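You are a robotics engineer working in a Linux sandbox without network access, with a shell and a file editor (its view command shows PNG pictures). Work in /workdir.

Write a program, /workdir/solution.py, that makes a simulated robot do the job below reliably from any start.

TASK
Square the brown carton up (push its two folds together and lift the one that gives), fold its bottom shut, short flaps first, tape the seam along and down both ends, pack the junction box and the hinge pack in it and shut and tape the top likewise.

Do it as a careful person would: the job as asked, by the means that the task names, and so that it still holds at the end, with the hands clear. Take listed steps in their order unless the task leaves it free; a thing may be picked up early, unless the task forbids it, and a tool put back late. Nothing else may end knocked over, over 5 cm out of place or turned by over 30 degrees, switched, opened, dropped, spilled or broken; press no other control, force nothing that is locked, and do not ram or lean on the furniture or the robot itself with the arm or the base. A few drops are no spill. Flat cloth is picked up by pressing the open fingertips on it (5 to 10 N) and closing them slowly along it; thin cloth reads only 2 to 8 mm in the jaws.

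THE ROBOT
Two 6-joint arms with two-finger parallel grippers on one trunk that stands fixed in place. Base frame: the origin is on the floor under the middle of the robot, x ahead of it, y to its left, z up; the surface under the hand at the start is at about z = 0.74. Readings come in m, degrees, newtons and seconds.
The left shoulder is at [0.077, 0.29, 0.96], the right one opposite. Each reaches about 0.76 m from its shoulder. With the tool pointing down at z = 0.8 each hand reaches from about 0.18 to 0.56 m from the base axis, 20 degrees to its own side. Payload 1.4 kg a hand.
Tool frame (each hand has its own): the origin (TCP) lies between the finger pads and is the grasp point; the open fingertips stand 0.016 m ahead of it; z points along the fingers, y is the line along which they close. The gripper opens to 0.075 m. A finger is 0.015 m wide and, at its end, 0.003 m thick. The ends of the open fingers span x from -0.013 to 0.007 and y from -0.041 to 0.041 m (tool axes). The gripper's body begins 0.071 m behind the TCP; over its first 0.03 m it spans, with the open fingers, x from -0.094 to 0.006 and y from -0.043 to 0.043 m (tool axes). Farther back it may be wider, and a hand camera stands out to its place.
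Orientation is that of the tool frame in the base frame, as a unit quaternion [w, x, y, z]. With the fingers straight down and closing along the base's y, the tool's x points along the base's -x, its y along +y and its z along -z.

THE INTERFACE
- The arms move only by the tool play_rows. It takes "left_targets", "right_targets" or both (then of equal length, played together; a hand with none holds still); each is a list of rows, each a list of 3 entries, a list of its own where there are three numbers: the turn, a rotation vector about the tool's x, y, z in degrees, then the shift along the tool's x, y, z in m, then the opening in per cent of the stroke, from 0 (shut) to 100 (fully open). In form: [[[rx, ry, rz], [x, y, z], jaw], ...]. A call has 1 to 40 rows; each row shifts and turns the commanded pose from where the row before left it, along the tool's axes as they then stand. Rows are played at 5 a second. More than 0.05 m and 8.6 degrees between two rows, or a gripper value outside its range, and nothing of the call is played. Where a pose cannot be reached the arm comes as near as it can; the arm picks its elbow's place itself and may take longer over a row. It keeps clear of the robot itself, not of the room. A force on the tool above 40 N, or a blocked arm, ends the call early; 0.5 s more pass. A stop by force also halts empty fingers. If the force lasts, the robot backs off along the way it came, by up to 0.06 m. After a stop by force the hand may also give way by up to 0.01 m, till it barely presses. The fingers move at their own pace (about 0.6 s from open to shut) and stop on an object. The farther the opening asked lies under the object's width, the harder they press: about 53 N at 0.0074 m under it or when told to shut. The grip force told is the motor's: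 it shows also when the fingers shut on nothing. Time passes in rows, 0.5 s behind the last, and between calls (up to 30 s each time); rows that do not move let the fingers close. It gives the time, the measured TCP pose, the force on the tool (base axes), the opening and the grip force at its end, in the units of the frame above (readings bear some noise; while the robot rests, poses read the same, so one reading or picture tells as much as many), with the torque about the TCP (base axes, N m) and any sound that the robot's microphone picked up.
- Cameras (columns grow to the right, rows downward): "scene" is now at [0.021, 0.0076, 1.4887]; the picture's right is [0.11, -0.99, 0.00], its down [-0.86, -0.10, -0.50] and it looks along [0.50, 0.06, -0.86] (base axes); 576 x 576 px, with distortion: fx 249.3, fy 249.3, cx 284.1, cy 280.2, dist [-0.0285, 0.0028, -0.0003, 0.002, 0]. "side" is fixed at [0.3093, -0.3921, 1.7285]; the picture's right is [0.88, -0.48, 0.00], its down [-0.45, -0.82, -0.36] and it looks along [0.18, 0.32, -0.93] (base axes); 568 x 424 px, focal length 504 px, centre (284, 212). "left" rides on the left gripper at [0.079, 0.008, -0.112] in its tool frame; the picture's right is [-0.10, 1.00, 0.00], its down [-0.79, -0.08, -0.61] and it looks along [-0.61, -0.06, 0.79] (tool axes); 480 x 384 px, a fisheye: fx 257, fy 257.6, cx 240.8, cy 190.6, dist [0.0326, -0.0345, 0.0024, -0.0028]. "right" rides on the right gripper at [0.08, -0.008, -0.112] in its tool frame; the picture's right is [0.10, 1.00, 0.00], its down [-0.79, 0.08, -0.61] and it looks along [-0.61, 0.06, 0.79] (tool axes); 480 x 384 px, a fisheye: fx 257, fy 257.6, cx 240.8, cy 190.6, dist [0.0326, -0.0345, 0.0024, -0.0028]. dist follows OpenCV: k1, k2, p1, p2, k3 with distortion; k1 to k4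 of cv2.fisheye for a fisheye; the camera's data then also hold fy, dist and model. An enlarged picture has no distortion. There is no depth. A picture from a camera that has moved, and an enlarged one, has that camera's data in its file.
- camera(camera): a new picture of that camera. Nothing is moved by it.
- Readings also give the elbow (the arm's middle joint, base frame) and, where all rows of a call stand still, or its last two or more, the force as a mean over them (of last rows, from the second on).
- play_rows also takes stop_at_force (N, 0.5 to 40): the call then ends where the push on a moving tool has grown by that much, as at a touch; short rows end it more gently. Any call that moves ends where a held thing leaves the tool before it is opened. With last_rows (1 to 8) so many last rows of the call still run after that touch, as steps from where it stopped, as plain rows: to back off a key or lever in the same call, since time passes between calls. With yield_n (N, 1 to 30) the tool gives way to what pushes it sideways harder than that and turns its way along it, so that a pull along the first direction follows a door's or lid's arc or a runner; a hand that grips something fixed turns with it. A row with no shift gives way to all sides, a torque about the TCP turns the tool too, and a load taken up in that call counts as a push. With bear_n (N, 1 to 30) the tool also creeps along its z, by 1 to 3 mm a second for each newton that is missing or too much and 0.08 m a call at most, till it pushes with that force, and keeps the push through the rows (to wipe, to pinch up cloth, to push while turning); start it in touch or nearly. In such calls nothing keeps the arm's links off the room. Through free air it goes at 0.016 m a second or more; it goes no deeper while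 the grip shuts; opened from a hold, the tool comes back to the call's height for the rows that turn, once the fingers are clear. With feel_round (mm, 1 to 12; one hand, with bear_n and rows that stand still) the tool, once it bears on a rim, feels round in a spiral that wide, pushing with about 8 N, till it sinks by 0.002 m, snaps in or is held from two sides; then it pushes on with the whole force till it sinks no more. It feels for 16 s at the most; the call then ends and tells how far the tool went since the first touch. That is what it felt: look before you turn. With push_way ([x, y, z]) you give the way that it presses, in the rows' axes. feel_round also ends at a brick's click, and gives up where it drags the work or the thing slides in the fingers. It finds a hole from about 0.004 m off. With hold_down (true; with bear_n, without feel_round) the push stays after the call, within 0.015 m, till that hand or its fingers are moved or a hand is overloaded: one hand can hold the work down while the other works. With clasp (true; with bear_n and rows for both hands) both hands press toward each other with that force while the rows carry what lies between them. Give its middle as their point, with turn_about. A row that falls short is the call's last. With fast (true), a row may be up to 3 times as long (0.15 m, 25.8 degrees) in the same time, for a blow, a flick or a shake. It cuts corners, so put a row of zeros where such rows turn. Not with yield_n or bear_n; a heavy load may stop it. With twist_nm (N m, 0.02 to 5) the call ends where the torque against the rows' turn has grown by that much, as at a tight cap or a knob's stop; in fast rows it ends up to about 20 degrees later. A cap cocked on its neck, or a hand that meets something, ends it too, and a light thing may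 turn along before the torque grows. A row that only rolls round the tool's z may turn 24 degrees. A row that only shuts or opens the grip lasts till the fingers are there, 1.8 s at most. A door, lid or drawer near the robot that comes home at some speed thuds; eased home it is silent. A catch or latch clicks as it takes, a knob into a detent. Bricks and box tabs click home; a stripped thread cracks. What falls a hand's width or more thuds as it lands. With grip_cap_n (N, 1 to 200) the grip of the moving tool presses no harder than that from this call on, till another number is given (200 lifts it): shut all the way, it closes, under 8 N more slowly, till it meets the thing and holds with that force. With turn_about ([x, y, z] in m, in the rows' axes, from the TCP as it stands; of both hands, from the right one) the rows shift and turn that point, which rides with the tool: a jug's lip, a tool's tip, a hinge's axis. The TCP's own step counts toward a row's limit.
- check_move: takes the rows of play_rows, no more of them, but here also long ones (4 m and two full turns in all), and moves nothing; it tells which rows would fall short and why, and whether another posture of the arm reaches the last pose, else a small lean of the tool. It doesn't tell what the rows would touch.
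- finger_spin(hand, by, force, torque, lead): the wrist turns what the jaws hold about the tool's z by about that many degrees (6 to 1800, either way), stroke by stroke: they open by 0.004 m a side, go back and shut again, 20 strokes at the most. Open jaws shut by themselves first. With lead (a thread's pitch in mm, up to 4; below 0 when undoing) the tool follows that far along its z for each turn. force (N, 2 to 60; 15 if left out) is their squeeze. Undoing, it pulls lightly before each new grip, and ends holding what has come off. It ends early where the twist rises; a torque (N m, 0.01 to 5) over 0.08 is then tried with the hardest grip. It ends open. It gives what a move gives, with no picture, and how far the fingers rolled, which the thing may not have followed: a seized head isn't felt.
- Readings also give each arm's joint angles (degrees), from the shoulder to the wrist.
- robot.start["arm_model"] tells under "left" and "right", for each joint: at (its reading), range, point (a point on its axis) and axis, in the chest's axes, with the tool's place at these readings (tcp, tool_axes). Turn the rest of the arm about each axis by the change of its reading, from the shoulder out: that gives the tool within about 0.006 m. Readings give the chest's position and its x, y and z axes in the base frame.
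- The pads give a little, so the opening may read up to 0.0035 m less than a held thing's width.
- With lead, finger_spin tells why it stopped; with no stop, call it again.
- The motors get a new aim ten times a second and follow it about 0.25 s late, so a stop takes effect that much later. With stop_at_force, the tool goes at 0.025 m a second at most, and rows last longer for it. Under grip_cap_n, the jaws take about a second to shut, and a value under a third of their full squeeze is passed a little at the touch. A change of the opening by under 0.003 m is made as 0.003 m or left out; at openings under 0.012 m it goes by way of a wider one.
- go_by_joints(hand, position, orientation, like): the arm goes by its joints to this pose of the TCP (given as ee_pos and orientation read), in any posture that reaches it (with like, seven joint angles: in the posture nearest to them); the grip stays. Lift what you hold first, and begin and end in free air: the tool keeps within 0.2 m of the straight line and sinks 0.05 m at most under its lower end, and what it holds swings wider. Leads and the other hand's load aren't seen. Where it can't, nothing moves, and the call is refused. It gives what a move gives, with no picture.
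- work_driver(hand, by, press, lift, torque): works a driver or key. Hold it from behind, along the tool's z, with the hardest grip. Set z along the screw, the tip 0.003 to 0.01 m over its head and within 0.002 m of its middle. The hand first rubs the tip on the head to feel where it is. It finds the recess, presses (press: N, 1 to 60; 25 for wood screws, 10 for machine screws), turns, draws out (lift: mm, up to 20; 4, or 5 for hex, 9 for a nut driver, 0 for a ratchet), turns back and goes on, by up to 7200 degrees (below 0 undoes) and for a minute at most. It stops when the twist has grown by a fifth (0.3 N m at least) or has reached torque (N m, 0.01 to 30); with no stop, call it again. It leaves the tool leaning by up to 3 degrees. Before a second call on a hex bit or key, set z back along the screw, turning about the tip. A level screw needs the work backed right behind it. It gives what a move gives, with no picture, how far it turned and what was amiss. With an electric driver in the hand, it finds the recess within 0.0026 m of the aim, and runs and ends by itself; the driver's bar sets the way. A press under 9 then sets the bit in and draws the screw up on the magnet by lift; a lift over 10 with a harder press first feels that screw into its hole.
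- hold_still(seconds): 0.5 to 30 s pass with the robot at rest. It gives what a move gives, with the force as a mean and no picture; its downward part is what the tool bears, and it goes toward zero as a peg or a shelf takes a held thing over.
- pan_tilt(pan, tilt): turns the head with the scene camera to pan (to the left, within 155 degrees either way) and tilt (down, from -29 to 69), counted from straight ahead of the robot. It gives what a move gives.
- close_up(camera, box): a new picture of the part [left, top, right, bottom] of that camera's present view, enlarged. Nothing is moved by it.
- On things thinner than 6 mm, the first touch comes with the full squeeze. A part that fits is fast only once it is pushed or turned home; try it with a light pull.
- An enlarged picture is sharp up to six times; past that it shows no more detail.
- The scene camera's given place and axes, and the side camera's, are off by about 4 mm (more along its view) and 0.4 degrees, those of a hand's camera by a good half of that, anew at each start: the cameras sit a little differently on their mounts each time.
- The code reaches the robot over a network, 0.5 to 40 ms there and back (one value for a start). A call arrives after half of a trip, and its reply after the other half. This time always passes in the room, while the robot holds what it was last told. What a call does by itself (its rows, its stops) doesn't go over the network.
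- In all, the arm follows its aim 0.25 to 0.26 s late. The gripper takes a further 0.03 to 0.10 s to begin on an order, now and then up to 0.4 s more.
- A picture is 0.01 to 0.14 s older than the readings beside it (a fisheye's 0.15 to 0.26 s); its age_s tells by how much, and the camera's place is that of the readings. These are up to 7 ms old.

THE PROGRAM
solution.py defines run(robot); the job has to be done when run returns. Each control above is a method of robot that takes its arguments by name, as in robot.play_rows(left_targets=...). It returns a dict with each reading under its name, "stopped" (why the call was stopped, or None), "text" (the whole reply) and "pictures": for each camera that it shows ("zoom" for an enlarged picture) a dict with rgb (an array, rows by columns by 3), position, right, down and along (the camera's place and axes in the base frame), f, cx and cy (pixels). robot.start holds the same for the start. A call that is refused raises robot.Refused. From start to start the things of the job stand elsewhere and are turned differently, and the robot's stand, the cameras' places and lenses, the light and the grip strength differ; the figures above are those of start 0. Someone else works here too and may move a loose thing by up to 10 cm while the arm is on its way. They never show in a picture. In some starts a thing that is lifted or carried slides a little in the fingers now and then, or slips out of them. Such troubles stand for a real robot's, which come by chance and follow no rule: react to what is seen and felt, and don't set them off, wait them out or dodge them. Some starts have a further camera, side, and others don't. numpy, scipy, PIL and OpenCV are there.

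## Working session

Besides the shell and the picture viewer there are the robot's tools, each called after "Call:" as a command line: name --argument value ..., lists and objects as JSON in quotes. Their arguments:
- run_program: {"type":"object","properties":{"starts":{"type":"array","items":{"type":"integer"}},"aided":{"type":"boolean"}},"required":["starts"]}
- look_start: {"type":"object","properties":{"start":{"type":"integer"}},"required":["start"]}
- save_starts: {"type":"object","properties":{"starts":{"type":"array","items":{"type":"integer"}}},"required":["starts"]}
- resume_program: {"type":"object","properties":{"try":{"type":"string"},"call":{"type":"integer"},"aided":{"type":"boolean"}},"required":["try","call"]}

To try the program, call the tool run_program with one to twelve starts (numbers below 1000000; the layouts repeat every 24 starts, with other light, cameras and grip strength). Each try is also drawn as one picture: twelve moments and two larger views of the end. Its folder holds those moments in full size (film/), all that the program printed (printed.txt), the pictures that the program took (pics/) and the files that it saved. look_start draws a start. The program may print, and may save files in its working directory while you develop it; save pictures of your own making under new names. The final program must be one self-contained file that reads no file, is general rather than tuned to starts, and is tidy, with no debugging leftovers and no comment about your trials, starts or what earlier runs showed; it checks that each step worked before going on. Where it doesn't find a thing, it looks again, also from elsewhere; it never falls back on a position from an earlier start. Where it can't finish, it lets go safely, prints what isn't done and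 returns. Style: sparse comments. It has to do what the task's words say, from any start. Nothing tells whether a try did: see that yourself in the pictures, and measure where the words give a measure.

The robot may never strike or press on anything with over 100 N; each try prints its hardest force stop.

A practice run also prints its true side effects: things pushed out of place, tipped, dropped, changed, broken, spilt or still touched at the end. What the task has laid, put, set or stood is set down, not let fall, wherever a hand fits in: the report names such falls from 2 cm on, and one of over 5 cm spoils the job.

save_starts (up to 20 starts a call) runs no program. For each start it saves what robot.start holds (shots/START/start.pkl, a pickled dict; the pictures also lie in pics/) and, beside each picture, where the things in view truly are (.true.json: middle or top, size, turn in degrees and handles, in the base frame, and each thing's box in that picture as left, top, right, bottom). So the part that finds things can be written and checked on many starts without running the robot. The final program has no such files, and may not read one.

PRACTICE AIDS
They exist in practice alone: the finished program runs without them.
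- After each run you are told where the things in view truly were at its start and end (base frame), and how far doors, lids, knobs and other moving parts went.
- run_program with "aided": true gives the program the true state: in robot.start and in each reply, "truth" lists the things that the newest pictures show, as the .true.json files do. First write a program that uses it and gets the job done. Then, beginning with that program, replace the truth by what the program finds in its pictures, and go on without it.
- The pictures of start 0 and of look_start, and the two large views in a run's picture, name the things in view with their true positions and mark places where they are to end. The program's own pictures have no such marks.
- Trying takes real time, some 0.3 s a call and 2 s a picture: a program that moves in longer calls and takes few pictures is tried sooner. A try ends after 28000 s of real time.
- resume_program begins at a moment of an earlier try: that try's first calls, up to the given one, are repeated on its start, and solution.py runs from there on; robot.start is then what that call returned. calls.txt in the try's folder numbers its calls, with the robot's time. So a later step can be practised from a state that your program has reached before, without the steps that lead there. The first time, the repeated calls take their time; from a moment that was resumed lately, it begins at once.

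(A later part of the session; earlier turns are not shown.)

```bash
cd /workdir; cat src/plan.py src/bot.py src/job.py
```

```text
LIMB = 0.04
ATTITUDES = np.array([down(yaw, lean, toward) for lean in range(0, 95, 10)
                      for toward in np.linspace(-180, 180, 1 + round(30 * np.sin(np.radians(lean))), endpoint=False)
                      for yaw in range(-180, 180, 15)])


def hull(opening):
    """Points on the hand in tool axes, and the room that each should have."""
    points = []
    for s in (-1, 1):
        for d in (0.012, 0.027, 0.042, 0.058, 0.074):
            points += [(x, s * (opening / 2 + 0.003 + 0.31 * d), 0.016 - d) for x in np.linspace(0.006, -0.004 - 1.23 * d, 2 + int(d / 0.018))]
        points += [(x, s * y, z) for x in (-0.094, -0.06, -0.027, 0.006) for y in (0.015, 0.043) for z in (-0.073, -0.097)]
        points += [(x, s * 0.018, z) for x in (0.035, 0.068, 0.1) for z in (-0.107, -0.137)]
    points += [(x - 0.044, y, z) for x, y in zip(*arc(0.034, np.arange(0, 360, 60))) for z in (-0.13, -0.165, -0.195)]
    points = np.array(points)
    return points, np.minimum(0.22 * np.hypot(points[:, 0], points[:, 2] - 0.016), 0.02)


def carried(T, points):
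    return points @ np.swapaxes(T[..., :3, :3], -1, -2) + T[..., None, :3, 3]


def distance(points, solids):
    least = np.full(points.shape[:-1], np.inf)
    for P, half in solids:
        d = abs(at(inv(P), points)) - half
        least = np.minimum(least, np.linalg.norm(np.maximum(d, 0), axis=-1) + np.minimum(d.max(-1), 0))
    return least


def room(T, solids, opening=0.0):
    """The hand's clearance at poses T; 1 is ample, 0 is a touch."""
    points, need = hull(opening)
    return (distance(carried(T, points), solids) / need).min(-1)


def forearm(side, T):
    """The middles of balls of radius LIMB that fill the forearm and the wrist."""
    q = ik(side, T)[0]
    out = np.stack([np.cos(q[..., 0]), np.sin(q[..., 0]), 0 * q[..., 0]], -1)
    way = lambda pitch: out * np.cos(pitch)[..., None] - Z * np.sin(pitch)[..., None]
    elbow = BASE[side] + 0.02 * out + UPPER * way(q[..., 1] - np.pi / 2)
    fore, pitch = FORE * way(q[..., 1] + q[..., 2] - FORE_BEND), q[..., 1:4].sum(-1)
    wrist = elbow + fore + WRIST * way(pitch)
    return np.stack([elbow + t * fore for t in (0.4, 0.6, 0.8, 1)] + [wrist, wrist + 0.045 * way(pitch - np.pi / 2)], -2)


def ease(side, T, solids, opening=0.0):
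    score = ik(side, T)[1] / 18
    fine = score > 0
    score[fine] = np.min([score[fine], room(T[fine], solids, opening), (distance(forearm(side, T[fine]), solids).min(-1) - LIMB) / 0.02], 0)
    return score


def clearance(side, T, solids, opening):
    points = np.r_[hull(opening)[0], [TIP + Y * opening / 2, TIP - Y * opening / 2]]
    return np.minimum(distance(carried(T, points), solids).min(-1), distance(forearm(side, T), solids).min(-1) - LIMB)


def tips(p, R, point=TIP):
    T = np.tile(np.eye(4), (len(R), 1, 1))
    T[:, :3, :3], T[:, :3, 3] = R, p - R @ point
    return T


def touch(p, normal, R):
    """The pose in which the shut fingertips touch a face at p."""
    return tip(p + normal * (abs(normal @ R) @ (0.006, 0.003, 0)), R)


def attitude(side, stations, opening=0.0, like=None, among=ATTITUDES):
    """The one attitude of the tool that best serves all (tip place, solids) stations."""
    score = np.full(len(among), 1.0)
    for p, _ in stations:
        score = np.minimum(score, ik(side, tips(p, among))[1] / 18)
    for p, solids in stations:
        fine = score > min(0.3, score.max() - 0.01)
        score[fine] = np.minimum(score[fine], room(tips(p, among[fine]), solids, opening))
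        score[~fine] -= 9
    best = np.argmax(score + (0 if like is None else 0.1 * np.einsum("nij,ij->n", among, like)))
    return among[best], score[best]


def body(T, opening=0.0):
    """The hand as solids."""
    parts = (((-0.012, 0, -0.002), (0.018, opening / 2 + 0.008, 0.016)), ((-0.034, 0, -0.038), (0.04, opening / 2 + 0.02, 0.02)),
             ((-0.044, 0, -0.08), (0.05, max(0.043, opening / 2 + 0.026), 0.022)), ((-0.044, 0, -0.15), (0.034, 0.036, 0.05)), ((0.045, 0, -0.122), (0.055, 0.018, 0.016)))
    return [(T @ pose(p), vec(*half)) for p, half in parts]


def pair(paths, scores, opening=0.0, tries=40):
    """The best left and right path, with the hands clear of each other."""
    left, right = (np.argsort(-scores[s])[:tries * k] for s, k in (("left", 1), ("right", 8)))
    points = carried(paths["right"][right], hull(opening)[0])
    best = -np.inf, None
    for i in left:
        if scores["left"][i] <= best[0]:
            break
        gap = np.min([distance(points[:, k], body(T, opening)).min(-1) for k, T in enumerate(paths["left"][i])], 0)
        wrists = np.linalg.norm((paths["right"][right] - paths["left"][i]) @ np.r_[-TCP, 1], axis=-1).min(-1) - 0.145
        score = np.minimum(np.minimum(scores["right"][right], np.minimum(gap, wrists) / 0.02), scores["left"][i])
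        if score.max() > best[0]:
            best = score.max(), dict(left=i, right=right[score.argmax()])
    return best




import re
SIDES = ("left", "right")


def friction(q):
    weight = 0.92 * np.sin(q[1]) + 0.58 * np.cos(q[1] + q[2] - FORE_BEND) + 0.15 * np.cos(q[1:4].sum())
    return np.radians([0.28, 0.21 + abs(weight), 0.85, 1.0, 0.8, 0.8])


class Halt(Exception):
    pass


class Bot:
    def __init__(self, robot):
        self.robot = robot
        self.last = robot.start
        self.offset = {s: np.zeros(6) for s in SIDES}
        self.cmd = {s: self.hand(s) for s in SIDES}
        self.sent = {s: self.read(s) for s in SIDES}
        self.drag = {s: np.zeros(6) for s in SIDES}
        self.jaw = {s: 100.0 for s in SIDES}
        self.load = {s: (0.0, TIP) for s in SIDES}

    def read(self, side):
        w, x, y, z = self.last[side + "_orientation"]
        return pose(self.last[side + "_ee_pos"], Rotation.from_quat([x, y, z, w]).as_matrix())

    def hand(self, side):
        q = ik(side, self.read(side))[0]
        return fk(side, q + self.offset[side] + droop(q))

    def opening(self, side):
        return self.last[side + "_opening"]

    def force(self, side):
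        return vec(*self.last.get(side + "_mean force", self.last[side + "_force"]))

    def line(self, side, *goals, speed=0.12, spin=35, start=None):
        path, A = [], self.cmd[side] if start is None else start
        for B in goals:
            n = int(np.ceil(max(np.linalg.norm(B[:3, 3] - A[:3, 3]) / (0.2 * speed),
                                np.degrees(np.linalg.norm(logm(A[:3, :3].T @ B[:3, :3]))) / (0.2 * spin), 1)))
            path += [blend(A, B, (i + 1) / n) for i in range(n)]
            A = B
        return path

    def swing(self, side, B, start=None):
        A = self.cmd[side] if start is None else start
        qa, qb = ik(side, A)[0], ik(side, B)[0]
        for n in range(1, 200):
            path = [A] + [fk(side, qa + (qb - qa) * (i + 1) / n) for i in range(n - 1)] + [B]
            steps = [inv(P) @ Q for P, Q in zip(path, path[1:])]
            if all(np.linalg.norm(D[:3, 3]) < 0.04 and np.linalg.norm(logm(D[:3, :3])) < 0.13 for D in steps):
                break
        return path[1:]

    def play(self, left=None, right=None, jaws=None, rest=0, **options):
        """Follows the paths, leading each joint by its friction. False if the call was cut short."""
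        paths = {s: list(p) for s, p in zip(SIDES, (left, right)) if p is not None}
        for s, value in (jaws or {}).items():
            self.jaw[s] = float(value)
            paths.setdefault(s, [self.cmd[s]])
        state = {s: (self.cmd[s], self.sent[s], self.drag[s]) for s in paths}
        rows = []
        for i in range(max(map(len, paths.values())) + rest):
            new, parts = {}, 1
            for s, (aim, sent, drag) in state.items():
                T = paths[s][min(i, len(paths[s]) - 1)]
                q, margin = ik(s, T)
                if margin < 0 and i == len(paths[s]) - 1:
                    print("!! limit", s, round(margin, 1), np.degrees(q).round(0))
                    if margin < -10: raise Halt("out of reach")
                drag = np.clip(drag + (q - ik(s, aim)[0]) / 0.003, -1, 1)
                sag = levers(s, q, self.load[s][1])[:, 2] * self.load[s][0] / STIFF
                new[s] = T, fk(s, np.clip(q - self.offset[s] - droop(q) + sag + friction(q) * drag, LOW + 0.01, HIGH - 0.01)), drag
                D = inv(sent) @ new[s][1]
                parts = max(parts, int(np.linalg.norm(D[:3, 3]) / 0.049) + 1, int(np.linalg.norm(logm(D[:3, :3])) / 0.148) + 1)
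            rows += [{s: (blend(state[s][0], new[s][0], k / parts), blend(state[s][1], new[s][1], k / parts), new[s][2]) for s in paths}
                     for k in range(1, parts + 1)]
            state = new
        for first in range(0, len(rows), 40):
            chunk, args = rows[first:first + 40], {}
            for s in paths:
                sent = [self.sent[s]] + [row[s][1] for row in chunk]
                steps = [inv(P) @ Q for P, Q in zip(sent, sent[1:])]
                args[s + "_targets"] = [[np.degrees(logm(D[:3, :3])).tolist(), D[:3, 3].tolist(), self.jaw[s]] for D in steps]
            self.last = self.robot.play_rows(**args, **options)
            why = self.last["stopped"] or next((v for k, v in self.last.items() if "out of reach" in k), "")
            row = re.search(r"row (\d+)", why)
            for s in paths:
                self.cmd[s], self.sent[s], self.drag[s] = chunk[int(row.group(1)) - 1 if row else -1][s]
            if "now the measured" in why:
                for s in SIDES:
                    self.cmd[s], self.sent[s] = self.hand(s), self.read(s)
                    self.drag[s] = np.zeros(6)
            self.after()
            if why:
                print("!! stopped", why)
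                return False
        return True

    def home(self, side, T):
        x, y, z, w = Rotation.from_matrix(T[:3, :3]).as_quat()
        self.last = self.robot.go_by_joints(hand=side, position=T[:3, 3].tolist(), orientation=[w, x, y, z])
        self.cmd[side], self.sent[side], self.drag[side] = T, T, np.zeros(6)
        self.after()

    def after(self):
        pass

    def go(self, side, *goals, jaw=None, speed=0.12, spin=35, **options):
        return self.play(**{side: self.line(side, *goals, speed=speed, spin=spin)}, jaws=None if jaw is None else {side: jaw}, **options)

    def grip(self, side, jaw, **options):
        return self.play(jaws={side: jaw}, rest=2, **options)

    def settle(self, side, goal, rounds=2):
        for _ in range(rounds):
            error = ik(side, goal)[0] - ik(side, self.hand(side))[0]
            self.go(side, fk(side, ik(side, self.cmd[side])[0] + error), rest=1)


SIGN = {"left": 1, "right": -1}
PARK = {"left": pose((0.2, 0.47, 1.0), down(50, 10)), "right": pose((0.17, -0.5, 1.0), down(-60, 10))}
SURVEY = ((0.36, 0.27, 0.97, 60, 10, -20), (0.44, 0.2, 0.93, 10, 15, -10), (0.42, 0.14, 0.9, -20, 45, -70),
          (0.46, 0.16, 0.92, -30, 45, -25), (0.42, 0.17, 0.97, -95, 20, -40))


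class Job:
    def __init__(self, bot):
        self.bot, self.robot = bot, bot.robot
        self.z = 0.74

    def move(self, jaws=None, rest=0, **goals):
        return self.bot.play(**{s: self.bot.swing(s, T) for s, T in goals.items()}, jaws=jaws, rest=rest)

    def zoom(self, point, size):
        u, v = project(self.scene, point)
        half = size / 2 * self.scene["f"] / ((point - self.scene["position"]) @ self.scene["along"])
        box = np.clip([u - half, v - half, u + half, v + half], 0, self.pixels).round().astype(int).tolist()
        cam = self.robot.close_up(camera="scene", box=box)["pictures"]["zoom"]
        return placed({k: cam[k] for k in ("rgb", "f", "cx", "cy")}, view(self.scene))

    def survey(self):
        bot = self.bot
        self.move(**PARK)
        self.robot.pan_tilt(pan=-12, tilt=58)
        self.scene = dict(self.robot.camera(camera="scene")["pictures"]["scene"].items())
        self.pixels = len(self.scene["rgb"])
        cams = [self.scene] + [self.zoom(vec(0.52, y, self.z), 0.55) for y in (0.15, -0.45, -0.15)]
        top = mosaic(cams, self.z)
        L = at(inv(cartontruth(bot)[0]), grid(self.z))
        usable = (abs(L[..., 0] - 0.07) > 0.19) | (abs(L[..., 1]) > 0.14)
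        shots = []
        for x, y, z, yaw, lean, toward in SURVEY:
            self.move(rest=1, **{s: pose((x, k * y - 0.08, z), down(k * yaw, lean, k * toward)) for s, k in SIGN.items()})
            for s in SIDES:
                cam = dict(self.robot.camera(camera=s)["pictures"][s].items())
                found = locate(cam, top, self.z, usable)
                if found:
                    shots.append((s, ik(s, bot.read(s))[0], inv(bot.read(s)) @ view(cam), cam, *found[1:]))
        self.scene, self.z, arms = calibrate(self.scene, self.z, shots)
        self.scene.pop("rgb")
        print("calib", [len(s[4]) for s in shots], "z", self.z, bot.truth["junction box"]["foot_top_z"][0], [np.degrees(a[:6]).round(1) for a in arms.values()])
        for s in SIDES:
            bot.offset[s] = arms[s][:6]
            bot.cmd[s] = bot.hand(s)
        self.mount = {s: nudged(mount, arms[s][6:]) for s, _, mount, *_ in shots}
        self.move(**{s: pose((0.36, k * 0.2 - 0.05, 0.95), down(-k * 20, 20)) for s, k in SIGN.items()})
```

```bash
cd /workdir; cat src/work.py
```

```text
ORIGIN = np.zeros(3)
CUBE = np.array([(x, y, z) for x in (-1, 1) for y in (-1, 1) for z in (-1, 1)])
REST = {s: pose((0.36, k * 0.27 - 0.05, 1.03), down(-k * 15, 35)) for s, k in SIGN.items()}
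NOSE, ROLLER, GUN_MIDDLE = vec(0.246, 0, -0.029), vec(0.2345, -0.0335, 0), vec(0.11, 0.015, 0)
CORNERED = -130


class Work(Job):
    drag = 1.0

    def around(self, *carton, but=None):
        solids = [(pose((0.5, 0, self.z - 0.1)), vec(1, 1, 0.1))] + self.others()
        if carton:
            K, angle, flaps = carton
            solids += [(K @ P, half) for n, (P, half) in enumerate(boards(angle, flaps)) if n - 4 != but]
        return solids

    def flat(self):
        K, angle, flaps = self.see()
        yaw = heading(K[:3, 0])
        return pose((*K[:2, 3], self.z), rot(Z, yaw)), yaw, angle, flaps

    def take_flap(self, back=0.0025):
        bot = self.bot
        C, yaw, *_ = self.flat()
        R = down(yaw + 180, 50, yaw + 90)
        hold = lambda h: tip(at(C, (0.075, 0.02, h)), down(-30, 45, -50))
        edge = lambda v, h: tip(at(C, (0.125, v, h)), R, vec(0, 0.0375, 0.016))
        self.move(left=hold(0.06), right=edge(-0.13, 0.04), jaws=dict(left=0, right=100))
        bot.play(left=bot.line("left", hold(0.02), speed=0.06), right=bot.line("right", edge(-0.128, 0.004), speed=0.06), rest=1); st("table", "left", "right")
        bot.go("right", edge(-0.107, 0.003), speed=0.02, rest=1); st("touch", "right")
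        bot.go("left", hold(0.009), pressing("left", hold(0.009), -Z * 16), speed=0.05, rest=1); st("press", "left", "right")
        A = bot.cmd["right"] @ pose(-Z * back)
        bot.go("right", A, rest=1)
        bot.go("right", A @ pose(-Y * 0.03), speed=0.02, rest=1); st("hooked", "right")
        bot.grip("right", 0, grip_cap_n=40); st("pinch", "right")
        bot.go("left", hold(0.012), hold(0.06)); st("free", "right")

    def crack_open(self):
        bot = self.bot
        C, yaw, _, flaps = self.flat()
        U = C[:3, 0]
        u, v, h = at(inv(C) @ bot.hand("right"), ORIGIN); print(u, v, h)
        stop = lambda h: tip(at(C, (-0.085, -0.02, h)), down(yaw + 80, 32, -45))
        self.move(left=stop(0.05))
        bot.go("left", stop(0.005), speed=0.05)

        def opened(a, push=20):
            c, s = arc(SHORT, a)
            T = pose(at(C, (u - SHORT + c, v, 0.048 + s)), down(yaw + 180, np.interp(a, (0, 45), (50, 58)), yaw + 90))
            return pressing("right", T, (c * Z - s * U) * push + Z, ORIGIN)

        bot.go("right", *[opened(a) for a in (15, 30, 45)], speed=0.05, rest=2); st("lifted", "right")
        bot.go("right", *[opened(a, 0) for a in (30, 15, 5)], speed=0.06); st("lowered", "right")
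        bot.grip("right", 60)
        bot.play(left=bot.line("left", stop(0.06)), right=bot.line("right", shifted(bot.cmd["right"] @ pose(-Z * 0.05), -Z * 0.01), shifted(bot.cmd["right"] @ pose(-Z * 0.05), Z * 0.06))); st("free")

    def push_folds(self):
        bot = self.bot
        C, yaw, angle, _ = self.flat()
        U = C[:3, 0]
        stop = lambda u, h: tip(at(C, (u, -0.01, h)), down(yaw + 90, 55, yaw + 20))

        def push(a, force=0.0, off=0.0):
            c, s = arc(1, a)
            u, h = (SHORT * c + 0.006, SHORT * s - 0.02) if a < 90 else (0.12 * c + 0.006 * s, 0.12 * s - 0.004 * c)
            along = (c * Z - s * U) - (c * U + s * Z) * np.interp(a, (20, 90, 130, 175), (2, 0.8, 0.8, 0))
            return pressing("right", tip(at(C, (0.1 + u + off, -0.01, BOARD + h)), down(yaw + 90, 25, yaw + 150)), unit(along) * force)

        self.move(left=stop(-0.12, 0.05), right=shifted(push(angle, 0, 0.025), Z * 0.05), jaws=dict(left=0, right=0))
        bot.play(left=bot.line("left", stop(-0.115, 0.004), stop(-0.098, 0.003), speed=0.05), right=bot.line("right", push(angle, 0, 0.02), push(angle), speed=0.05)); st("ready", "left", "right")
        left = [pressing("left", stop(-0.102, 0.003), U * 2)]
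        bot.play(left=left, right=[push(a, 1.5 + a / 45) for a in np.arange(angle, 120, 4)]); st("a120", "left", "right")
        angles = np.linspace(120, 142, 8)
        bot.play(left=[stop(u, 0.003) for u in np.linspace(-0.104, -0.125, 8)], right=[push(a, 1.5 + a / 45) for a in angles], rest=25); st("top", "left", "right")
        bot.play(right=[push(a) for a in np.arange(135, 75, -6)] + [push(80, 0, 0.02)], rest=2); st("back", "right")
        bot.play(left=bot.line("left", stop(-0.15, 0.02), stop(-0.16, 0.08)), right=bot.line("right", shifted(bot.cmd["right"], Z * 0.05))); st("free")

    def route(self, side, B, solids):
        bot = self.bot
        A, opening = bot.cmd[side], max(bot.opening(side), bot.jaw[side] * 0.00075)
        best = -np.inf, None
        clear = lambda T, up, back: shifted(T @ pose(-Z * back), Z * up)
        ways = [[]] + [[clear(T, up, back) for T in ends] for up, back in ((0, 0.05), (0.06, 0), (0.06, 0.05), (0.13, 0)) for ends in ((A,), (B,), (A, B))]
        ways += [[*way[:1], REST[side], *way[1:]] for way in ways[::3]]
        for way in ways:
            path = [A]
            for T in way + [B]:
                path += bot.swing(side, T, path[-1])
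            ramp = np.arange(len(path)) * 0.25
            loss = 0.0
            for weight, score in ((1, clearance(side, np.array(path), solids, opening) / 0.025), (0.3, ik(side, np.array(path))[1] / 8)):
                loss += weight * (np.minimum(np.minimum(score[0] + ramp / 3, score[-1] + ramp[::-1] / 3), 1) - score).max()
            if -loss > best[0]:
                best = -loss, path[1:]
            if loss < 0.1:
                break
        if best[0] < -0.4: print("!! route", side, best[0])
        return best[1]

    def travel(self, solids, jaws=None, **goals):
        return self.bot.play(**{s: self.route(s, T, solids) for s, T in goals.items()}, jaws=jaws)

    def stand(self, K, angle, flaps, end, spot, yaws):
        """Tips the lying carton up by the upper flap of one end and stands it at a spot."""
        bot = self.bot
        shape = boards(angle, flaps)
        i = max((2 + 2 * end, 4 + 2 * end), key=lambda i: (K @ shape[4 + i][0])[2, 3])
        facing = heading(-end * K[:3, 1])
        foot = pose((*at(K, Y * -end * (HEIGHT if end > 0 else CREASES[0] + FLAP))[:2], self.z), rot(Z, facing))
        carton = lambda F, tilt: F @ pose(R=rot(Y, tilt)) @ inv(foot) @ K
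        options = [(s, g, k) for s in (-0.05, -0.025, 0, 0.025, 0.05) for g in range(-45, 50, 15) for k in (1, -1)]
        grips = np.array([shape[4 + i][0] @ pose((s, end * (FLAP / 2 - 0.032), 0), frame(rot(Z, g) @ Y * -end, k * Z)) for s, g, k in options])

        def hands(F, tilt, out=0.0):
            T = carton(F, np.clip(tilt, 30, 62)) @ grips
            T[:, :, 3] = (carton(F, tilt) @ pose(Y * end * out) @ grips)[:, :, 3]
            return T @ pose(-TIP)

        best = -np.inf,
        for yaw in yaws:
            goal = pose(spot, rot(Z, facing + wrap(yaw + 90 - facing, 180))) @ pose(-X * (SHORT / 2 + BOARD))
            for side in SIDES:
                score = np.min([ease(side, hands(F, tilt, out), self.around(carton(F, tilt), angle, flaps, but=i), 0.04)
                                for F, tilt, out in ((foot, 0, 0.06), (foot, 0, 0), (foot, 30, 0), (goal, 62, 0), (goal, 90, 0), (goal, 90, 0.05))], 0)
                score = np.minimum(score, 1) - [abs(s) * 4 + abs(g) / 200 + abs(yaw - yaws[0]) / 100 for s, g, _ in options]
                if score.max() > best[0]:
                    best = score.max(), side, score.argmax(), goal
        score, side, n, goal = best; print("stand", round(score, 2), side, options[n], heading(goal[:3, 0]).round())
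        if bot is None: return
        hand = lambda *state: hands(*state)[n]
        self.travel(self.around(K, angle, flaps), {side: 66}, **{**REST, side: hand(foot, 0, 0.06)})
        bot.go(side, hand(foot, 0), speed=0.06); st("in", side)
        bot.play(**{side: [hand(foot, tilt) for tilt in range(3, 31, 3)]}); st("raised", side)
        bot.grip(side, 0, grip_cap_n=45); st("pinch", side)
        if bot.opening(side) < 0.001: snap(); raise Halt("missed")
        bot.go(side, hand(shifted(foot, Z * 0.025), 30), hand(shifted(goal, Z * 0.025), 62), speed=0.08, spin=25); st("over", side)
        bot.go(side, hand(goal, 62), speed=0.04); st("down", side)
        bot.grip(side, 30); st("loose", side)
        bot.play(**{side: [hand(goal, tilt) for tilt in range(64, 91, 2)]}, jaws={side: 45}); st("stood", side)
        bot.go(side, hand(goal, 90, 0.05), jaw=60, speed=0.06); st("free", side)

    def stroke(self, K, angle, flaps, by):
        """Turns the shut carton on the spot with a fingertip on each of two opposite walls."""
        bot, sense = self.bot, np.sign(by)
        yaw = heading(K[:3, 0])
        first = -90 - 14 * sense + wrap(yaw + 90 + 14 * sense, 90)
        by = sense * min(abs(by), 48 - sense * (first + 90))
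        out, along = (LONG / 2 + BOARD, 0.04) if abs(wrap(first - yaw, 180)) < 45 else (SHORT / 2 + BOARD, 0.055)
        turns = np.linspace(0, by, 3 + int(abs(by) / 5))
        paths = {}
        for s in SIDES:
            walls = [pose(K[:3, 3], rot(Z, first + t + 180 * (s == "left"))) for t in turns]
            point = lambda n, gap: at(walls[n], (out + gap, sense * along, HEIGHT - 0.025))
            R, score = attitude(s, [(point(n, 0.004), self.around(pose(K[:3, 3], rot(Z, turns[n]) @ K[:3, :3]), angle, flaps)) for n in (0, len(turns) // 2, -1)], like=down(-SIGN[s] * 75, 55)); print("  att", s, round(score, 2), R[:, 2].round(1), R[:, 0].round(1))
            paths[s] = [pressing(s, touch(point(n, gap), walls[n][:3, 0], R), -walls[n][:3, 0] * (0 if gap else self.drag))
                        for n, gap in [(0, 0.022)] + [(n, 0) for n in range(len(turns))] + [(-1, 0.022)]]
        self.travel(self.around(K, angle, flaps), dict.fromkeys(SIDES, 0), **{s: p[0] for s, p in paths.items()}); st("ready", *SIDES)
        bot.play(**{s: bot.line(s, p[1], speed=0.05) + p[2:-1] + p[-2:-1] + bot.line(s, p[-1], start=p[-2]) for s, p in paths.items()}); st(f"turned {yaw + by:.0f}", *SIDES)

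    def centre(self, K, angle, flaps, spot, by):
        """Takes the shut carton's left and right corner between the open fingers and slides it to a spot."""
        bot = self.bot
        yaw = wrap(heading(K[:3, 0]) + 90, 180) - 90
        shift = np.r_[spot[:2] - K[:2, 3], 0]
        steps = np.linspace(0, 1, 3 + int(max(abs(by) / 4, np.linalg.norm(shift) / 0.01)))
        paths = {}
        for s in SIDES:
            def hand(t, gap):
                C = pose(K[:3, 3] + t * shift, rot(Z, yaw + t * by + 180 * (s == "left")))
                inward = heading(C[:3, 0]) - 135
                off = np.clip(wrap(-SIGN[s] * 65 - inward), -16, 16)
                R = down(inward + off, 52)
                p = at(C, (LONG / 2 + BOARD, SHORT / 2 + BOARD, HEIGHT - 0.028)) + rot(Z, inward - off) @ X * 0.0375 - rot(Z, inward) @ X * (gap + 0.004)
                return pressing(s, tip(p, R), rot(Z, inward - 10) @ X * (0 if gap else 1 + self.drag))
            paths[s] = [hand(0, 0.05)] + [hand(t, 0) for t in steps] + [hand(1, 0.05)]; print("  margin", s, ik(s, np.array(paths[s]))[1].min().round())
        self.travel(self.around(K, angle, flaps), dict.fromkeys(SIDES, 100), **{s: p[0] for s, p in paths.items()}); st("ready", *SIDES)
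        bot.play(**{s: bot.line(s, p[1], speed=0.06) for s, p in paths.items()}); st("clamped", *SIDES)
        bot.play(**{s: p[2:-1] for s, p in paths.items()}, rest=1); st("moved", *SIDES)
        bot.play(**{s: bot.line(s, p[-1], speed=0.08) for s, p in paths.items()}); st(f"centred {yaw + by:.0f} {spot}", *SIDES)

    def turn(self, spot, by):
        """Turns the shut carton, and slides it to the spot while its corners stand right for that."""
        for _ in range(9):
            K, angle, flaps = self.see()
            yaw = heading(K[:3, 0])
            away, slant = np.linalg.norm(spot[:2] - K[:2, 3]) > 0.02, wrap(yaw - CORNERED, 180)
            final = wrap(slant + by, 180)
            if abs(by) < 7 and not away:
                return K, angle, flaps
            reach = np.clip(slant + by, -20, 26) - slant
            if -24 < slant < 32 and (away or abs(by - reach) < 7):
                self.centre(K, angle, flaps, spot, reach)
            else:
                self.stroke(K, angle, flaps, by - final if -20 < final < 26 or abs(by) < 7 else by)
            by -= wrap(heading(self.see()[0][:3, 0]) - yaw)
        raise Halt("the carton does not turn")

    def topple(self, K, angle, flaps):
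        """Lays the upside-down carton on its side: the left hand tips it, the right one stops its foot and then lets it down."""
        bot = self.bot
        tall, wide = HEIGHT + CREASES[0] + FLAP, SHORT + 2 * BOARD
        foot = pose((*K[:2, 3], self.z), rot(Z, -90 + wrap(heading(K[:3, 0]), 180))) @ pose(X * wide / 2)
        tilted = lambda a: foot @ pose(R=rot(Y, a))
        solids = lambda a: self.around(tilted(a) @ inv(foot) @ K, angle, flaps)
        spots = dict(push=(vec(-wide, 0, tall - 0.025), -X), stop=(vec(0, 0, 0.006), X), catch=(vec(0.025 - wide, 0, tall), Z))
        place = lambda name, a, gap: at(tilted(a), spots[name][0] + spots[name][1] * gap)
        L, _ = attitude("left", [(place("push", a, 0.004), solids(a)) for a in (0, 45)], like=down(-70, 55))
        R, score = attitude("right", [(place("stop", 0, 0.004), solids(20))], like=down(70, 58) @ rot(Z, -90)); print(score, R.round(1))
        level = np.array([rot(tilted(68)[:3, 2], spin) @ down(heading(-foot[:3, 0]), lean) for spin in (0, -15, 15, -30, 30, -45, 45) for lean in (45, 35, 25)])
        C, score = attitude("right", [(place("catch", a, 0.01), solids(a)) for a in (40, 75)], 0.05, like=level[0], among=level); print(score, C.round(1))
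        finger = lambda name, a, gap=0.0: touch(place(name, a, gap), tilted(a)[:3, :3] @ spots[name][1], dict(push=L, stop=R, catch=C)[name])
        self.travel(solids(0), dict.fromkeys(SIDES, 0), left=finger("push", 0, 0.025), right=shifted(finger("stop", 0, 0.025), Z * 0.02))
        bot.play(left=bot.line("left", finger("push", 0, 0.008), speed=0.05), right=bot.line("right", finger("stop", 0, 0.015), finger("stop", 0, 0.004), speed=0.05)); st("ready", *SIDES)
        bot.play(left=[finger("push", a) for a in range(0, 23, 2)]); st("tilted", *SIDES)
        out = shifted(finger("stop", 0, 0.11), Z * 0.04)
        bot.go("right", out, shifted(out, Z * 0.19), shifted(finger("catch", 60), Z * 0.05), finger("catch", 42, 0.008), jaw=66); st("catch", *SIDES)
        bot.play(left=[finger("push", a) for a in range(24, 45, 2)]); st("tipped", *SIDES); snap(0.5, "scene")
        for r in (range(42, 60, 3), range(60, 76, 3)):
            bot.play(left=bot.line("left", finger("push", 44, 0.04)), right=[finger("catch", a) for a in r]); st("down", *SIDES)
        bot.go("right", shifted(finger("catch", 75), foot[:3, 0] * 0.08 + Z * 0.01)); st("free", *SIDES)

    def fold(self, K, angle, flaps, first, top, force):
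        """Folds two opposite flaps in, each with the pad of a hand that straddles it."""
        bot, end = self.bot, 1 if first > 3 else -1
        start = min(flaps[first], flaps[first + 2])
        stations = np.linspace(start, top, 4)
        opening = lambda a: np.interp(a, (65, 85), (0.038, 0.014))

        def bent(a):
            now = np.array(flaps, float)
            now[[first, first + 2]] = a
            return now

        def hand(i, style, a, gap=0.002):
            shift, lean, tilt, flip = style
            shape = boards(angle, bent(a))
            W, B = (K @ shape[i % 4][0])[:3, :3], K @ shape[4 + i][0]
            R = rot(np.cross(W[:, 2], Z), lean + np.interp(a, (0, 60, 100, 150), (-5, 5, 3, -10))) @ rot(W[:, 2], tilt) @ frame(-Z, flip * W[:, 2])
            point = vec(0.006 * np.clip(-3 * R[2, 0], 0, 1), -flip * opening(a) / 2, 0.016)
            return tip(at(B, (shift * (1 if i == first else -1), end * (0.051 - FLAP / 2), -gap)), R, point), point, B[:3, 2]

        best = -np.inf,
        for shift in (0, -0.022, 0.022):
            styles = [(shift, lean, tilt, flip) for lean in range(0, 40, 10) for tilt in range(-64, 70, 8) for flip in (1, -1)]
            for share in (dict(left=first, right=first + 2), dict(left=first + 2, right=first)):
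                paths = {s: np.array([[hand(i, style, a)[0] for a in stations] for style in styles]) for s, i in share.items()}
                scores = {s: np.min([ease(s, paths[s][:, k], self.around(K, angle, bent(a), but=i), opening(a)) for k, a in enumerate(stations)], 0).clip(None, 1)
                          - [abs(style[1] - 20) / 200 + abs(style[2]) / 600 for style in styles] for s, i in share.items()}
                score, picks = pair(paths, scores, 0.02)
                if score > best[0]:
                    best = score, {s: (i, styles[picks[s]]) for s, i in share.items()}
        print("fold", best)
        plan = best[1]

        def push(s, a, force):
            T, point, _ = hand(*plan[s], a)
            return pressing(s, T, hand(*plan[s], np.interp(a, (0, 12, 80, 90, 150), (0, 2, 70, 88, 125)))[2] * force, point)

        def felt(a):
            p = sum(at(inv(K @ boards(angle, flaps)[i % 4][0]) @ bot.hand(s), hand(i, style, a)[1]) for s, (i, style) in plan.items()) / 2
            print("     r", round(np.hypot(p[2], end * p[1] - CREASES[first % 2]), 3), end=" ")
            return np.degrees(np.arctan2(p[2], end * p[1] - CREASES[first % 2] - 0.002))

        ready = {s: hand(*plan[s], flaps[plan[s][0]], 0.014)[0] for s in SIDES}
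        jaws = lambda a: dict.fromkeys(SIDES, opening(a) / 0.00075)
        self.travel(self.around(K, angle, flaps), jaws(0), **{s: shifted(T, Z * 0.045) for s, T in ready.items()})
        bot.play(**{s: bot.line(s, T, speed=0.05) for s, T in ready.items()}); st("ready", *SIDES)
        bot.play(**{s: bot.line(s, push(s, start, 1), speed=0.03) for s in SIDES}); st("touch", *SIDES)
        now, pull = start, force / 2
        for _ in range(16):
            aim = min(now + 14, top)
            ok = bot.play(**{s: [blend(bot.cmd[s], push(s, aim, pull), t) for t in (0.5, 1)] for s in SIDES}, jaws=jaws(aim))
            now = felt(aim); st(f"fold {now:.0f} {pull:.1f}", *SIDES)
            pull = np.clip(pull + np.clip((aim - now - 3) / 5, -1, 2), 1, 1.5 * force)
            if not ok or abs(self.see()[1] - 90) > 15 or np.linalg.norm((self.see()[0] - K)[:3, 3]) > 0.04: snap(); raise Halt("cut short")
            if now > top - 5:
                break
        snap()
        self.robot.hold_still(seconds=4)
        bot.play(**{s: [push(s, top - 25 * t, pull * max(0, 0.6 - t)) for t in np.linspace(0.2, 1, 5)] for s in SIDES})
        bot.play(**{s: bot.line(s, shifted(push(s, 80, 0), Z * 0.06), speed=0.07) for s in SIDES}); st("released", *SIDES)

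    def roll(self, K, angle, flaps, first, top=76):
        """Pinches the long flaps at opposite ends and rolls them in."""
        bot, end = self.bot, 1 if first > 3 else -1

        def bent(t):
            now = np.array(flaps, float)
            now[[first, first + 2]] += t * (top - now[[first, first + 2]])
            return now

        board = lambda i, t: K @ boards(angle, bent(t))[4 + i][0]
        options = [(tilt, flip) for tilt in range(30, 115, 5) for flip in (1, -1)]
        found = {}
        for s in SIDES:
            for i in (first, first + 2):
                k = np.sign(board(i, 0)[1, 0]) * SIGN[s]
                grips = np.array([pose((k * 0.088, end * (0.057 - FLAP / 2), 0), frame(-vec(k, end, 0) * (*arc(1, tilt)[::-1], 0), flip * Z)) for tilt, flip in options])
                score = np.min([ease(s, board(i, t) @ grips @ pose(-Z * back), self.around(K, angle, bent(t), but=i), wide)
                                for t, back, wide in ((0, 0.05, 0.04), (0, 0, 0.04), (0.3, 0, 0), (0.6, 0, 0), (0.9, 0, 0))], 0)
                score = np.minimum(score, 1) - [abs(tilt - 70) / 500 for tilt, _ in options]
                found[s, i] = score.max(), i, grips[score.argmax()]; print(s, i, score.max(), options[score.argmax()])
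        plan = max(({s: found[s, i] for s, i in zip(SIDES, share)} for share in ((first, first + 2), (first + 2, first))), key=lambda p: min(v[0] for v in p.values()))
        hands = lambda t, back=0.0: {s: board(i, t) @ G @ pose(-Z * back) for s, (_, i, G) in plan.items()}
        self.travel(self.around(K, angle, flaps), dict.fromkeys(SIDES, 53), **hands(0, 0.05))
        bot.play(**{s: bot.line(s, T, speed=0.06) for s, T in hands(0).items()}); st("ready", *SIDES)
        bot.play(jaws=dict.fromkeys(SIDES, 0), rest=2, grip_cap_n=45); st("pinch", *SIDES)
        for ts in np.linspace(0, 1, 16).reshape(4, 4):
            bot.play(**{s: [hands(t)[s] for t in ts] for s in SIDES}); st("roll", *SIDES)
        snap()
        self.robot.hold_still(seconds=5)
        bot.play(**{s: [hands(t)[s] for t in np.linspace(1, 0.55, 7)] for s in SIDES}); st("back", *SIDES)
        bot.play(jaws=dict.fromkeys(SIDES, 25), rest=1)
        bot.play(**{s: bot.line(s, T) for s, T in hands(0.55, 0.05).items()}); st("released", *SIDES)

    def gun_way(self, G, grip):
        """The hand's poses as the gun, loosely held, is stood up on its nose."""
        yaw = heading(G[:3, 0])
        first = max(range(0, 45, 5), key=lambda lean: min(ik("right", pose(at(G, grip + Z * h), down(yaw, lean)))[1] for h in (0, 0.08)) - lean / 4)
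        return [pose(at(G, NOSE + rot(Y, 78 * t) @ (grip - NOSE)), down(yaw, first + (87 - first) * t)) for t in np.linspace(0, 1, 26)]

    def take_gun(self):
        bot, G = self.bot, self.gun()
        way = self.gun_way(G, -X * 0.008); print("way", ik("right", np.array(way))[1].round())
        self.travel(self.around(*self.see()), dict(right=80), right=shifted(way[0], Z * 0.07))
        bot.go("right", way[0], speed=0.06)
        bot.grip("right", 0, grip_cap_n=6)
        bot.play(right=way, rest=2)
        bot.grip("right", 0, grip_cap_n=200)
        self.H = inv(way[-1]) @ G @ pose(NOSE, rot(Y, 78)) @ pose(-NOSE)
        bot.load["right"] = 3.3, at(self.H, GUN_MIDDLE)
        bot.go("right", shifted(way[-1], Z * 0.06))

    def lay_gun(self, G):
        bot = self.bot
        way = self.gun_way(G, inv(self.H)[:3, 3] * (1, 0, 1))
        T = G @ pose(NOSE, rot(Y, 78)) @ pose(-NOSE) @ inv(self.H)
        self.move(right=shifted(T, Z * 0.05))
        bot.go("right", T, speed=0.04, rest=1)
        bot.load["right"] = 0.0, TIP
        bot.grip("right", 0, grip_cap_n=6)
        bot.play(right=bot.line("right", way[-1]) + way[::-1], rest=1)
        bot.grip("right", 70, grip_cap_n=200)
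        bot.go("right", shifted(way[0], Z * 0.07))
```

```bash
cd /workdir; cat src/dev.py; cat tools/mk.py tools/last.sh tools/off.py; cat exp/e46.py; cat exp/e44.py
```

```text
import copy, pickle, time, os, json
np.set_printoptions(precision=4, suppress=True, linewidth=200)


class Counter:
    def __init__(self, robot, n):
        self._r, self.n, self.start, self.Refused = robot, n, robot.start, robot.Refused

    def __getattr__(self, name):
        f = getattr(self._r, name)
        def call(**k):
            self.n += 1
            return f(**k)
        return call


class Dev(Bot):
    job = None

    def __init__(self, robot):
        st = globals().get("RESUME")
        Bot.__init__(self, Counter(robot, st["n"] if st else 0))
        self.log, self.truth, self.cams = [], {}, {}
        if st:
            self.cmd = {s: np.array(v) for s, v in st["cmd"].items()}
            self.sent = {s: np.array(v) for s, v in st["sent"].items()}
            self.drag = {s: np.array(v) for s, v in st["drag"].items()}
            self.jaw = st["jaw"]
            self.truth = st["truth"]
            self.offset, self.load = st["offset"], st["load"]
        self.note(robot.start)

    def note(self, r):
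        self.fresh = set()
        for t in r.get("truth", []) or []:
            n = t["name"].replace("brown carton ", "")
            self.truth[n] = t
            self.fresh.add(n)

    def after(self):
        self.note(self.last)
        self.log.append(dict(n=self.robot.n, offset=dict(self.offset), load=dict(self.load), job=copy.deepcopy({k: v for k, v in vars(self.job).items() if k not in ("bot", "robot", "top")}) if self.job else None, cmd={s: T.tolist() for s, T in self.cmd.items()}, sent={s: T.tolist() for s, T in self.sent.items()}, drag={s: T.tolist() for s, T in self.drag.items()}, jaw=dict(self.jaw), truth=dict(self.truth), fresh=list(self.fresh),
                             r={k: v for k, v in self.last.items() if k not in ("pictures", "truth")}))
        pickle.dump(self.log, open("log.pkl", "wb"))
        extra = [l for l in self.last["text"].split("\n") if not re.match(r"(left|right)[_ ](ee_pos|orientation|force|mean force|torque|opening|finger_force|joint|elbow)|chest|head|clock|stopped in|stops so far", l)]
        if extra:
            print("   >>", self.robot.n, extra)

    def show(self, tag, *sides):
        print(f"[{self.robot.n}] {tag}", end="")
        for s in sides:
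            M, C = self.hand(s), self.cmd[s]
            print(f" {s[0].upper()}: p", M[:3, 3].round(3), "dp", ((M[:3, 3] - C[:3, 3]) * 1000).round(0).astype(int),
                  "F", self.force(s).round(0).astype(int), "op", round(self.opening(s) * 1000, 1), end="")
        print()

    def carton(self):
        T = self.truth
        f = lambda n: (("%d" if n in self.fresh else "(%d)") % T[n]["now"]) if n in T else "?"
        c = T.get("inside", {})
        print("     walls", f("left wall"), f("right wall"), f("back wall"), "| bot LRFB", *[f(s + " bottom flap") for s in ("left", "right", "front", "back")],
              "| top", *[f(s + " top flap") for s in ("left", "right", "front", "back")], "|", c.get("top"), c.get("yaw"),
              *([T["brown carton"]["centre"], T["brown carton"]["tilt"]] if "brown carton" in self.fresh else []))

    def zoom(self, cam, P, size):
        if cam not in self.cams or cam in SIDES:
            self.cams[cam] = {k: v for k, v in self.robot.camera(camera=cam)["pictures"][cam].items()}
        c = self.cams[cam]
        u = project(c, P)
        h = size / 2 * c["f"] / ((np.asarray(P) - c["position"]) @ c["along"])
        H, W = c["rgb"].shape[:2]
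        box = [max(0, u[0] - h), max(0, u[1] - h), min(W, u[0] + h), min(H, u[1] + h)]
        try:
            r = self.robot.close_up(camera=cam, box=[int(round(v)) for v in box])
        except self.robot.Refused as e:
            print("zoom refused", e); return
        self.note(r)
        r["pictures"]["zoom"]["rgb"]
        return r["pictures"]["zoom"]

    def head(self, P):
        d = np.asarray(P) - vec(0, 0, 1.5)
        self.last = self.robot.pan_tilt(pan=float(np.degrees(np.arctan2(d[1], d[0]))), tilt=float(min(68, np.degrees(np.arctan2(-d[2], np.hypot(*d[:2]))))))
        self.cams.pop("scene", None)
        self.after()


def quiet(fn):
    """Sends the prints to out.txt."""
    def run(robot):
        import contextlib, traceback
        with open("out.txt", "w") as f, contextlib.redirect_stdout(f):
            try:
                fn(robot)
            except Exception:
                traceback.print_exc(file=f)
    return run


def flat(b):
    c=b.truth["inside"]; z=b.truth["junction box"]["foot_top_z"][0]
    return pose([c["top"][0],c["top"][1],z],rot(Z,c["yaw"]))@pose([0,0.0397,0]), c["yaw"]


def gunframe(b):
    g = b.truth["red tape gun"]
    return pose(g["handles"][0], rot(Z, g["yaw"]))


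def guntruth(b):
    g = b.truth["red tape gun"]; h = vec(*g["handles"][0]); d = vec(*g["centre"]) - h
    R0 = b.read("right")[:3, :3] @ (b.job.H[:3, :3] if hasattr(b.job, "H") else np.array([[0, 0, -1], [0, 1, 0], [1, 0, 0.0]]))
    def err(w):
        R = expm(w) @ R0
        return np.r_[(R @ vec(0.0933, 0.0173, 0) - d) * 10, R[2, 2] - np.cos(np.radians(g["tilt"])), w * 0.02]
    return pose(h, expm(least_squares(err, np.zeros(3)).x) @ R0)


WALLS = ("front", "right", "back", "left")


def cartontruth(b):
    T = b.truth
    th = [T[n]["now"] if n != "back wall" else 180 - T[n]["now"] for n in ("left wall", "right wall", "back wall") if n in b.fresh] or [getattr(b, "th", 2 if "left wall" not in T else T["left wall"]["now"])]
    b.th = th = th[0]
    names = ["brown carton"] + [w + " wall" for w in WALLS[1:]] + [w + e for e in (" bottom flap", " top flap") for w in WALLS]
    flaps = vec(*[T[n]["now"] if n in T else 0 for n in names[4:]])
    A, B = [], []
    for n, (P, half) in zip(names, boards(th, flaps)):
        if n in b.fresh:
            A.append(P[:3, 3]); B.append(T[n]["centre"])
            if "pivot" in T[n] and "flap" in n:
                A.append(at(P, Y * FLAP / 2 * (1 if "bottom" in n else -1))); B.append(T[n]["pivot"])
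    if "inside" in b.fresh:
        A.append(vec(0, -0.0397, 0)); B.append(T["inside"]["top"])
    c = T.get("brown carton") or T["inside"]
    K = T.get("K")
    if K is None:
        K = pose(T["inside"]["top"], rot(Z, c["yaw"])) @ pose(Y * 0.0397)
    if len(A) > 1:
        A, B = np.array(A), np.array(B)
        K = nudged(K, least_squares(lambda d: np.r_[(at(nudged(K, d), A) - B).ravel(), d * 0.002], np.zeros(6)).x)
    T["K"] = K
    return K, th, flaps


class Aided(Work):
    def see(self):
        return cartontruth(self.bot)

    def gun(self):
        return gunframe(self.bot)

    def others(self):
        return [(pose(t["centre"], rot(Z, t["yaw"])), vec(*t["size"]) / 2) for n, t in self.bot.truth.items() if n in ("junction box", "hinge pack", "red tape gun") and t["foot_top_z"][0] < self.z + 0.003]


def begin(robot):
    b = Dev(robot)
    j = Aided(b)
    b.job = j
    if "RESUME" in globals():
        vars(j).update(RESUME["job"])
    def st(tag, *sides):
        K, th, f = cartontruth(b)
        s = f"[{b.robot.n}] {tag} K{K[:3, 3].round(3)} ypr{Rotation.from_matrix(K[:3, :3]).as_euler('ZYX', True).round().astype(int)} th {th:.0f} " + (f"FRBL {f.round().astype(int)}" if abs(f - getattr(b, "f0", 999)).max() > 2.5 else "")
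        if "FRBL" in s: b.f0 = f
        for h in sides:
            s += f" {h[0].upper()}{(at(inv(K) @ b.hand(h), TIP) * 1000).round().astype(int)} F{b.force(h).round().astype(int)} o{b.opening(h) * 1000:.1f}"
        print(re.sub(r"\[ +", "[", re.sub(" +", " ", s)))
    def snap(size=0.45, cam="side", P=None):
        b.zoom(cam if cam != "side" or "side" in robot.start["pictures"] else "scene", cartontruth(b)[0][:3, 3] if P is None else P, size)
    globals().update(st=st, snap=snap)
    return b, j
GROL = vec(0.2345, -0.0335, 0)


def GR(h, a):
    x = vec(np.cos(np.radians(a)), 0, -np.sin(np.radians(a))); y = vec(-x[2], 0, x[0])
    return rot(Z, h) @ np.column_stack([x, y, np.cross(x, y)])


def gst(b, tag):
    G = guntruth(b); K, th, f = cartontruth(b)
    print(b.robot.n, tag, "K", K[:3, 3].round(3), round(heading(K[:3, 0])), "roller", (at(inv(K) @ G, GROL) * 1000).round(), "head", np.degrees(np.arctan2(G[0, 2], -G[1, 2])).round(), "alpha", np.degrees(np.arctan2(-G[2, 0], G[2, 1])).round(), "tilt", b.truth["red tape gun"]["tilt"], "F", b.force("right").round(),
          "" if "red tape gun" in b.fresh else "STALE")


#!/usr/bin/env python3
"""mk.py exp.py [run_dir call]: builds solution.py for an experiment"""
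import sys,pickle,glob
src=''.join(open(f'/workdir/src/{n}.py').read() for n in ('kin','eye','box','plan','bot','job','work','dev'))
if len(sys.argv)>2:
    d=glob.glob(f'/workdir/runs/{sys.argv[2]}*')[0]
    log=pickle.load(open(d+'/log.pkl','rb')); n=int(sys.argv[3])
    e=dict([l for l in log if l['n']<=n][-1],n=n,r=None)
    src+='\nRESUME=pickle.loads(%r)\n'%pickle.dumps(e)
open('/workdir/solution.py','w').write(src+open(sys.argv[1]).read()+'\nrun=quiet(run)\n')
#!/bin/bash
# last.sh [cols] [height] [n]: prints the newest try's output and makes v/a.png of its last n zooms
d=$(ls -d /workdir/runs/* | tail -1); echo $d; cut -c1-260 $d/out.txt
ls $d/pics/*zoom.png >/dev/null 2>&1 && python3 /workdir/tools/mont.py /workdir/v/a.png ${1:-4} ${2:-360} $(ls $d/pics/*zoom.png | tail -${3:-${1:-4}})
exec(open('/workdir/tools/lib.py').read())
import glob
class Fake:
    Refused=Exception
    def __init__(s,r): s.start=r
def offline(prefix,n):
    global RESUME
    log=pickle.load(open(glob.glob(f'/workdir/runs/{prefix}*')[0]+'/log.pkl','rb'))
    RESUME=[l for l in log if l['n']<=n][-1]
    b,j=begin(Fake(dict(RESUME['r'],pictures={})))
    b.fresh=set(RESUME['fresh'])
    return b,j
def logof(prefix):
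    return pickle.load(open(glob.glob(f'/workdir/runs/{prefix}*')[0]+'/log.pkl','rb'))

def run(robot):
    b,j=begin(robot)
    j.topple(*j.see())
    snap(0.5,"scene")
    j.stand(*j.see(),1,vec(0.44,-0.03,j.z),[-108,-130,-150,-170])
    snap(0.5,"scene")

def run(robot):
    b,j=begin(robot)
    K,th,f=j.see(); U=K[:3,0]; yaw=heading(U); h=heading(-U)-8
    j.H=inv(b.hand("right"))@guntruth(b)
    b.load["right"]=(3.3,at(j.H,GUN_MIDDLE))
    T=lambda u,d,a: tip(at(K,(u,-0.0474+d,0)),GR(h,a),GROL)@inv(j.H)
    P=lambda hh: tip(at(K,(-0.07,-0.0474-hh,0)),down(yaw,45),vec(0.006,0,0.016))
    j.move(right=shifted(b.cmd["right"],Z*0.1))
    j.move(left=P(0.05),right=T(0.1,-0.09,35),jaws=dict(left=60))
    b.go("left",P(0),pressing("left",P(0),-Z*16),speed=0.05); st("hold","left")
    b.go("right",T(0.06,-0.04,35),rest=2); gst(b,"over")
    j.H=inv(b.hand("right"))@guntruth(b); ROL=at(j.H,GROL)
    fix=np.zeros(3)
    def rub(u,d,a,F,n):
        nonlocal fix
        goal=at(K,(u,-0.0474+d,0))
        b.go("right",pressing("right",tip(goal+fix,GR(h,a),GROL)@inv(j.H),n*F,ROL),speed=0.05)
        e=goal-at(b.hand("right"),ROL); fix=np.clip(fix+0.6*(e-n*(e@n)*(F>0)),-0.04,0.04)
        gst(b,f"u {u:.3f} d {d:.3f} F {F} e {(e@K[:3,:3]*1000).round()}")
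    rub(0.06,-0.014,35,0,-Z)
    for u in (0.06,0.075,0.09): rub(u,-0.012,35,6,-Z)
    rub(0.1,-0.012,35,0.01,-Z)
    rub(0.122,-0.012,35,0,-Z)
    for _ in range(2): rub(0.122,0.006,35,0,-U)
    for F in (2,4): rub(0.117,0.006,35,F,-U)
    for d in np.arange(0.014,0.075,0.008): rub(0.117,d,35,5,-U)
    for F in (7,9): rub(0.117,0.06,35,F,-U)
    rub(0.117,0.06,35,0.01,-U)
    b.go("right",T(0.2,0.03,35)); gst(b,"off")
    snap(0.25,"right",at(K,(0.1,0,0)))
```

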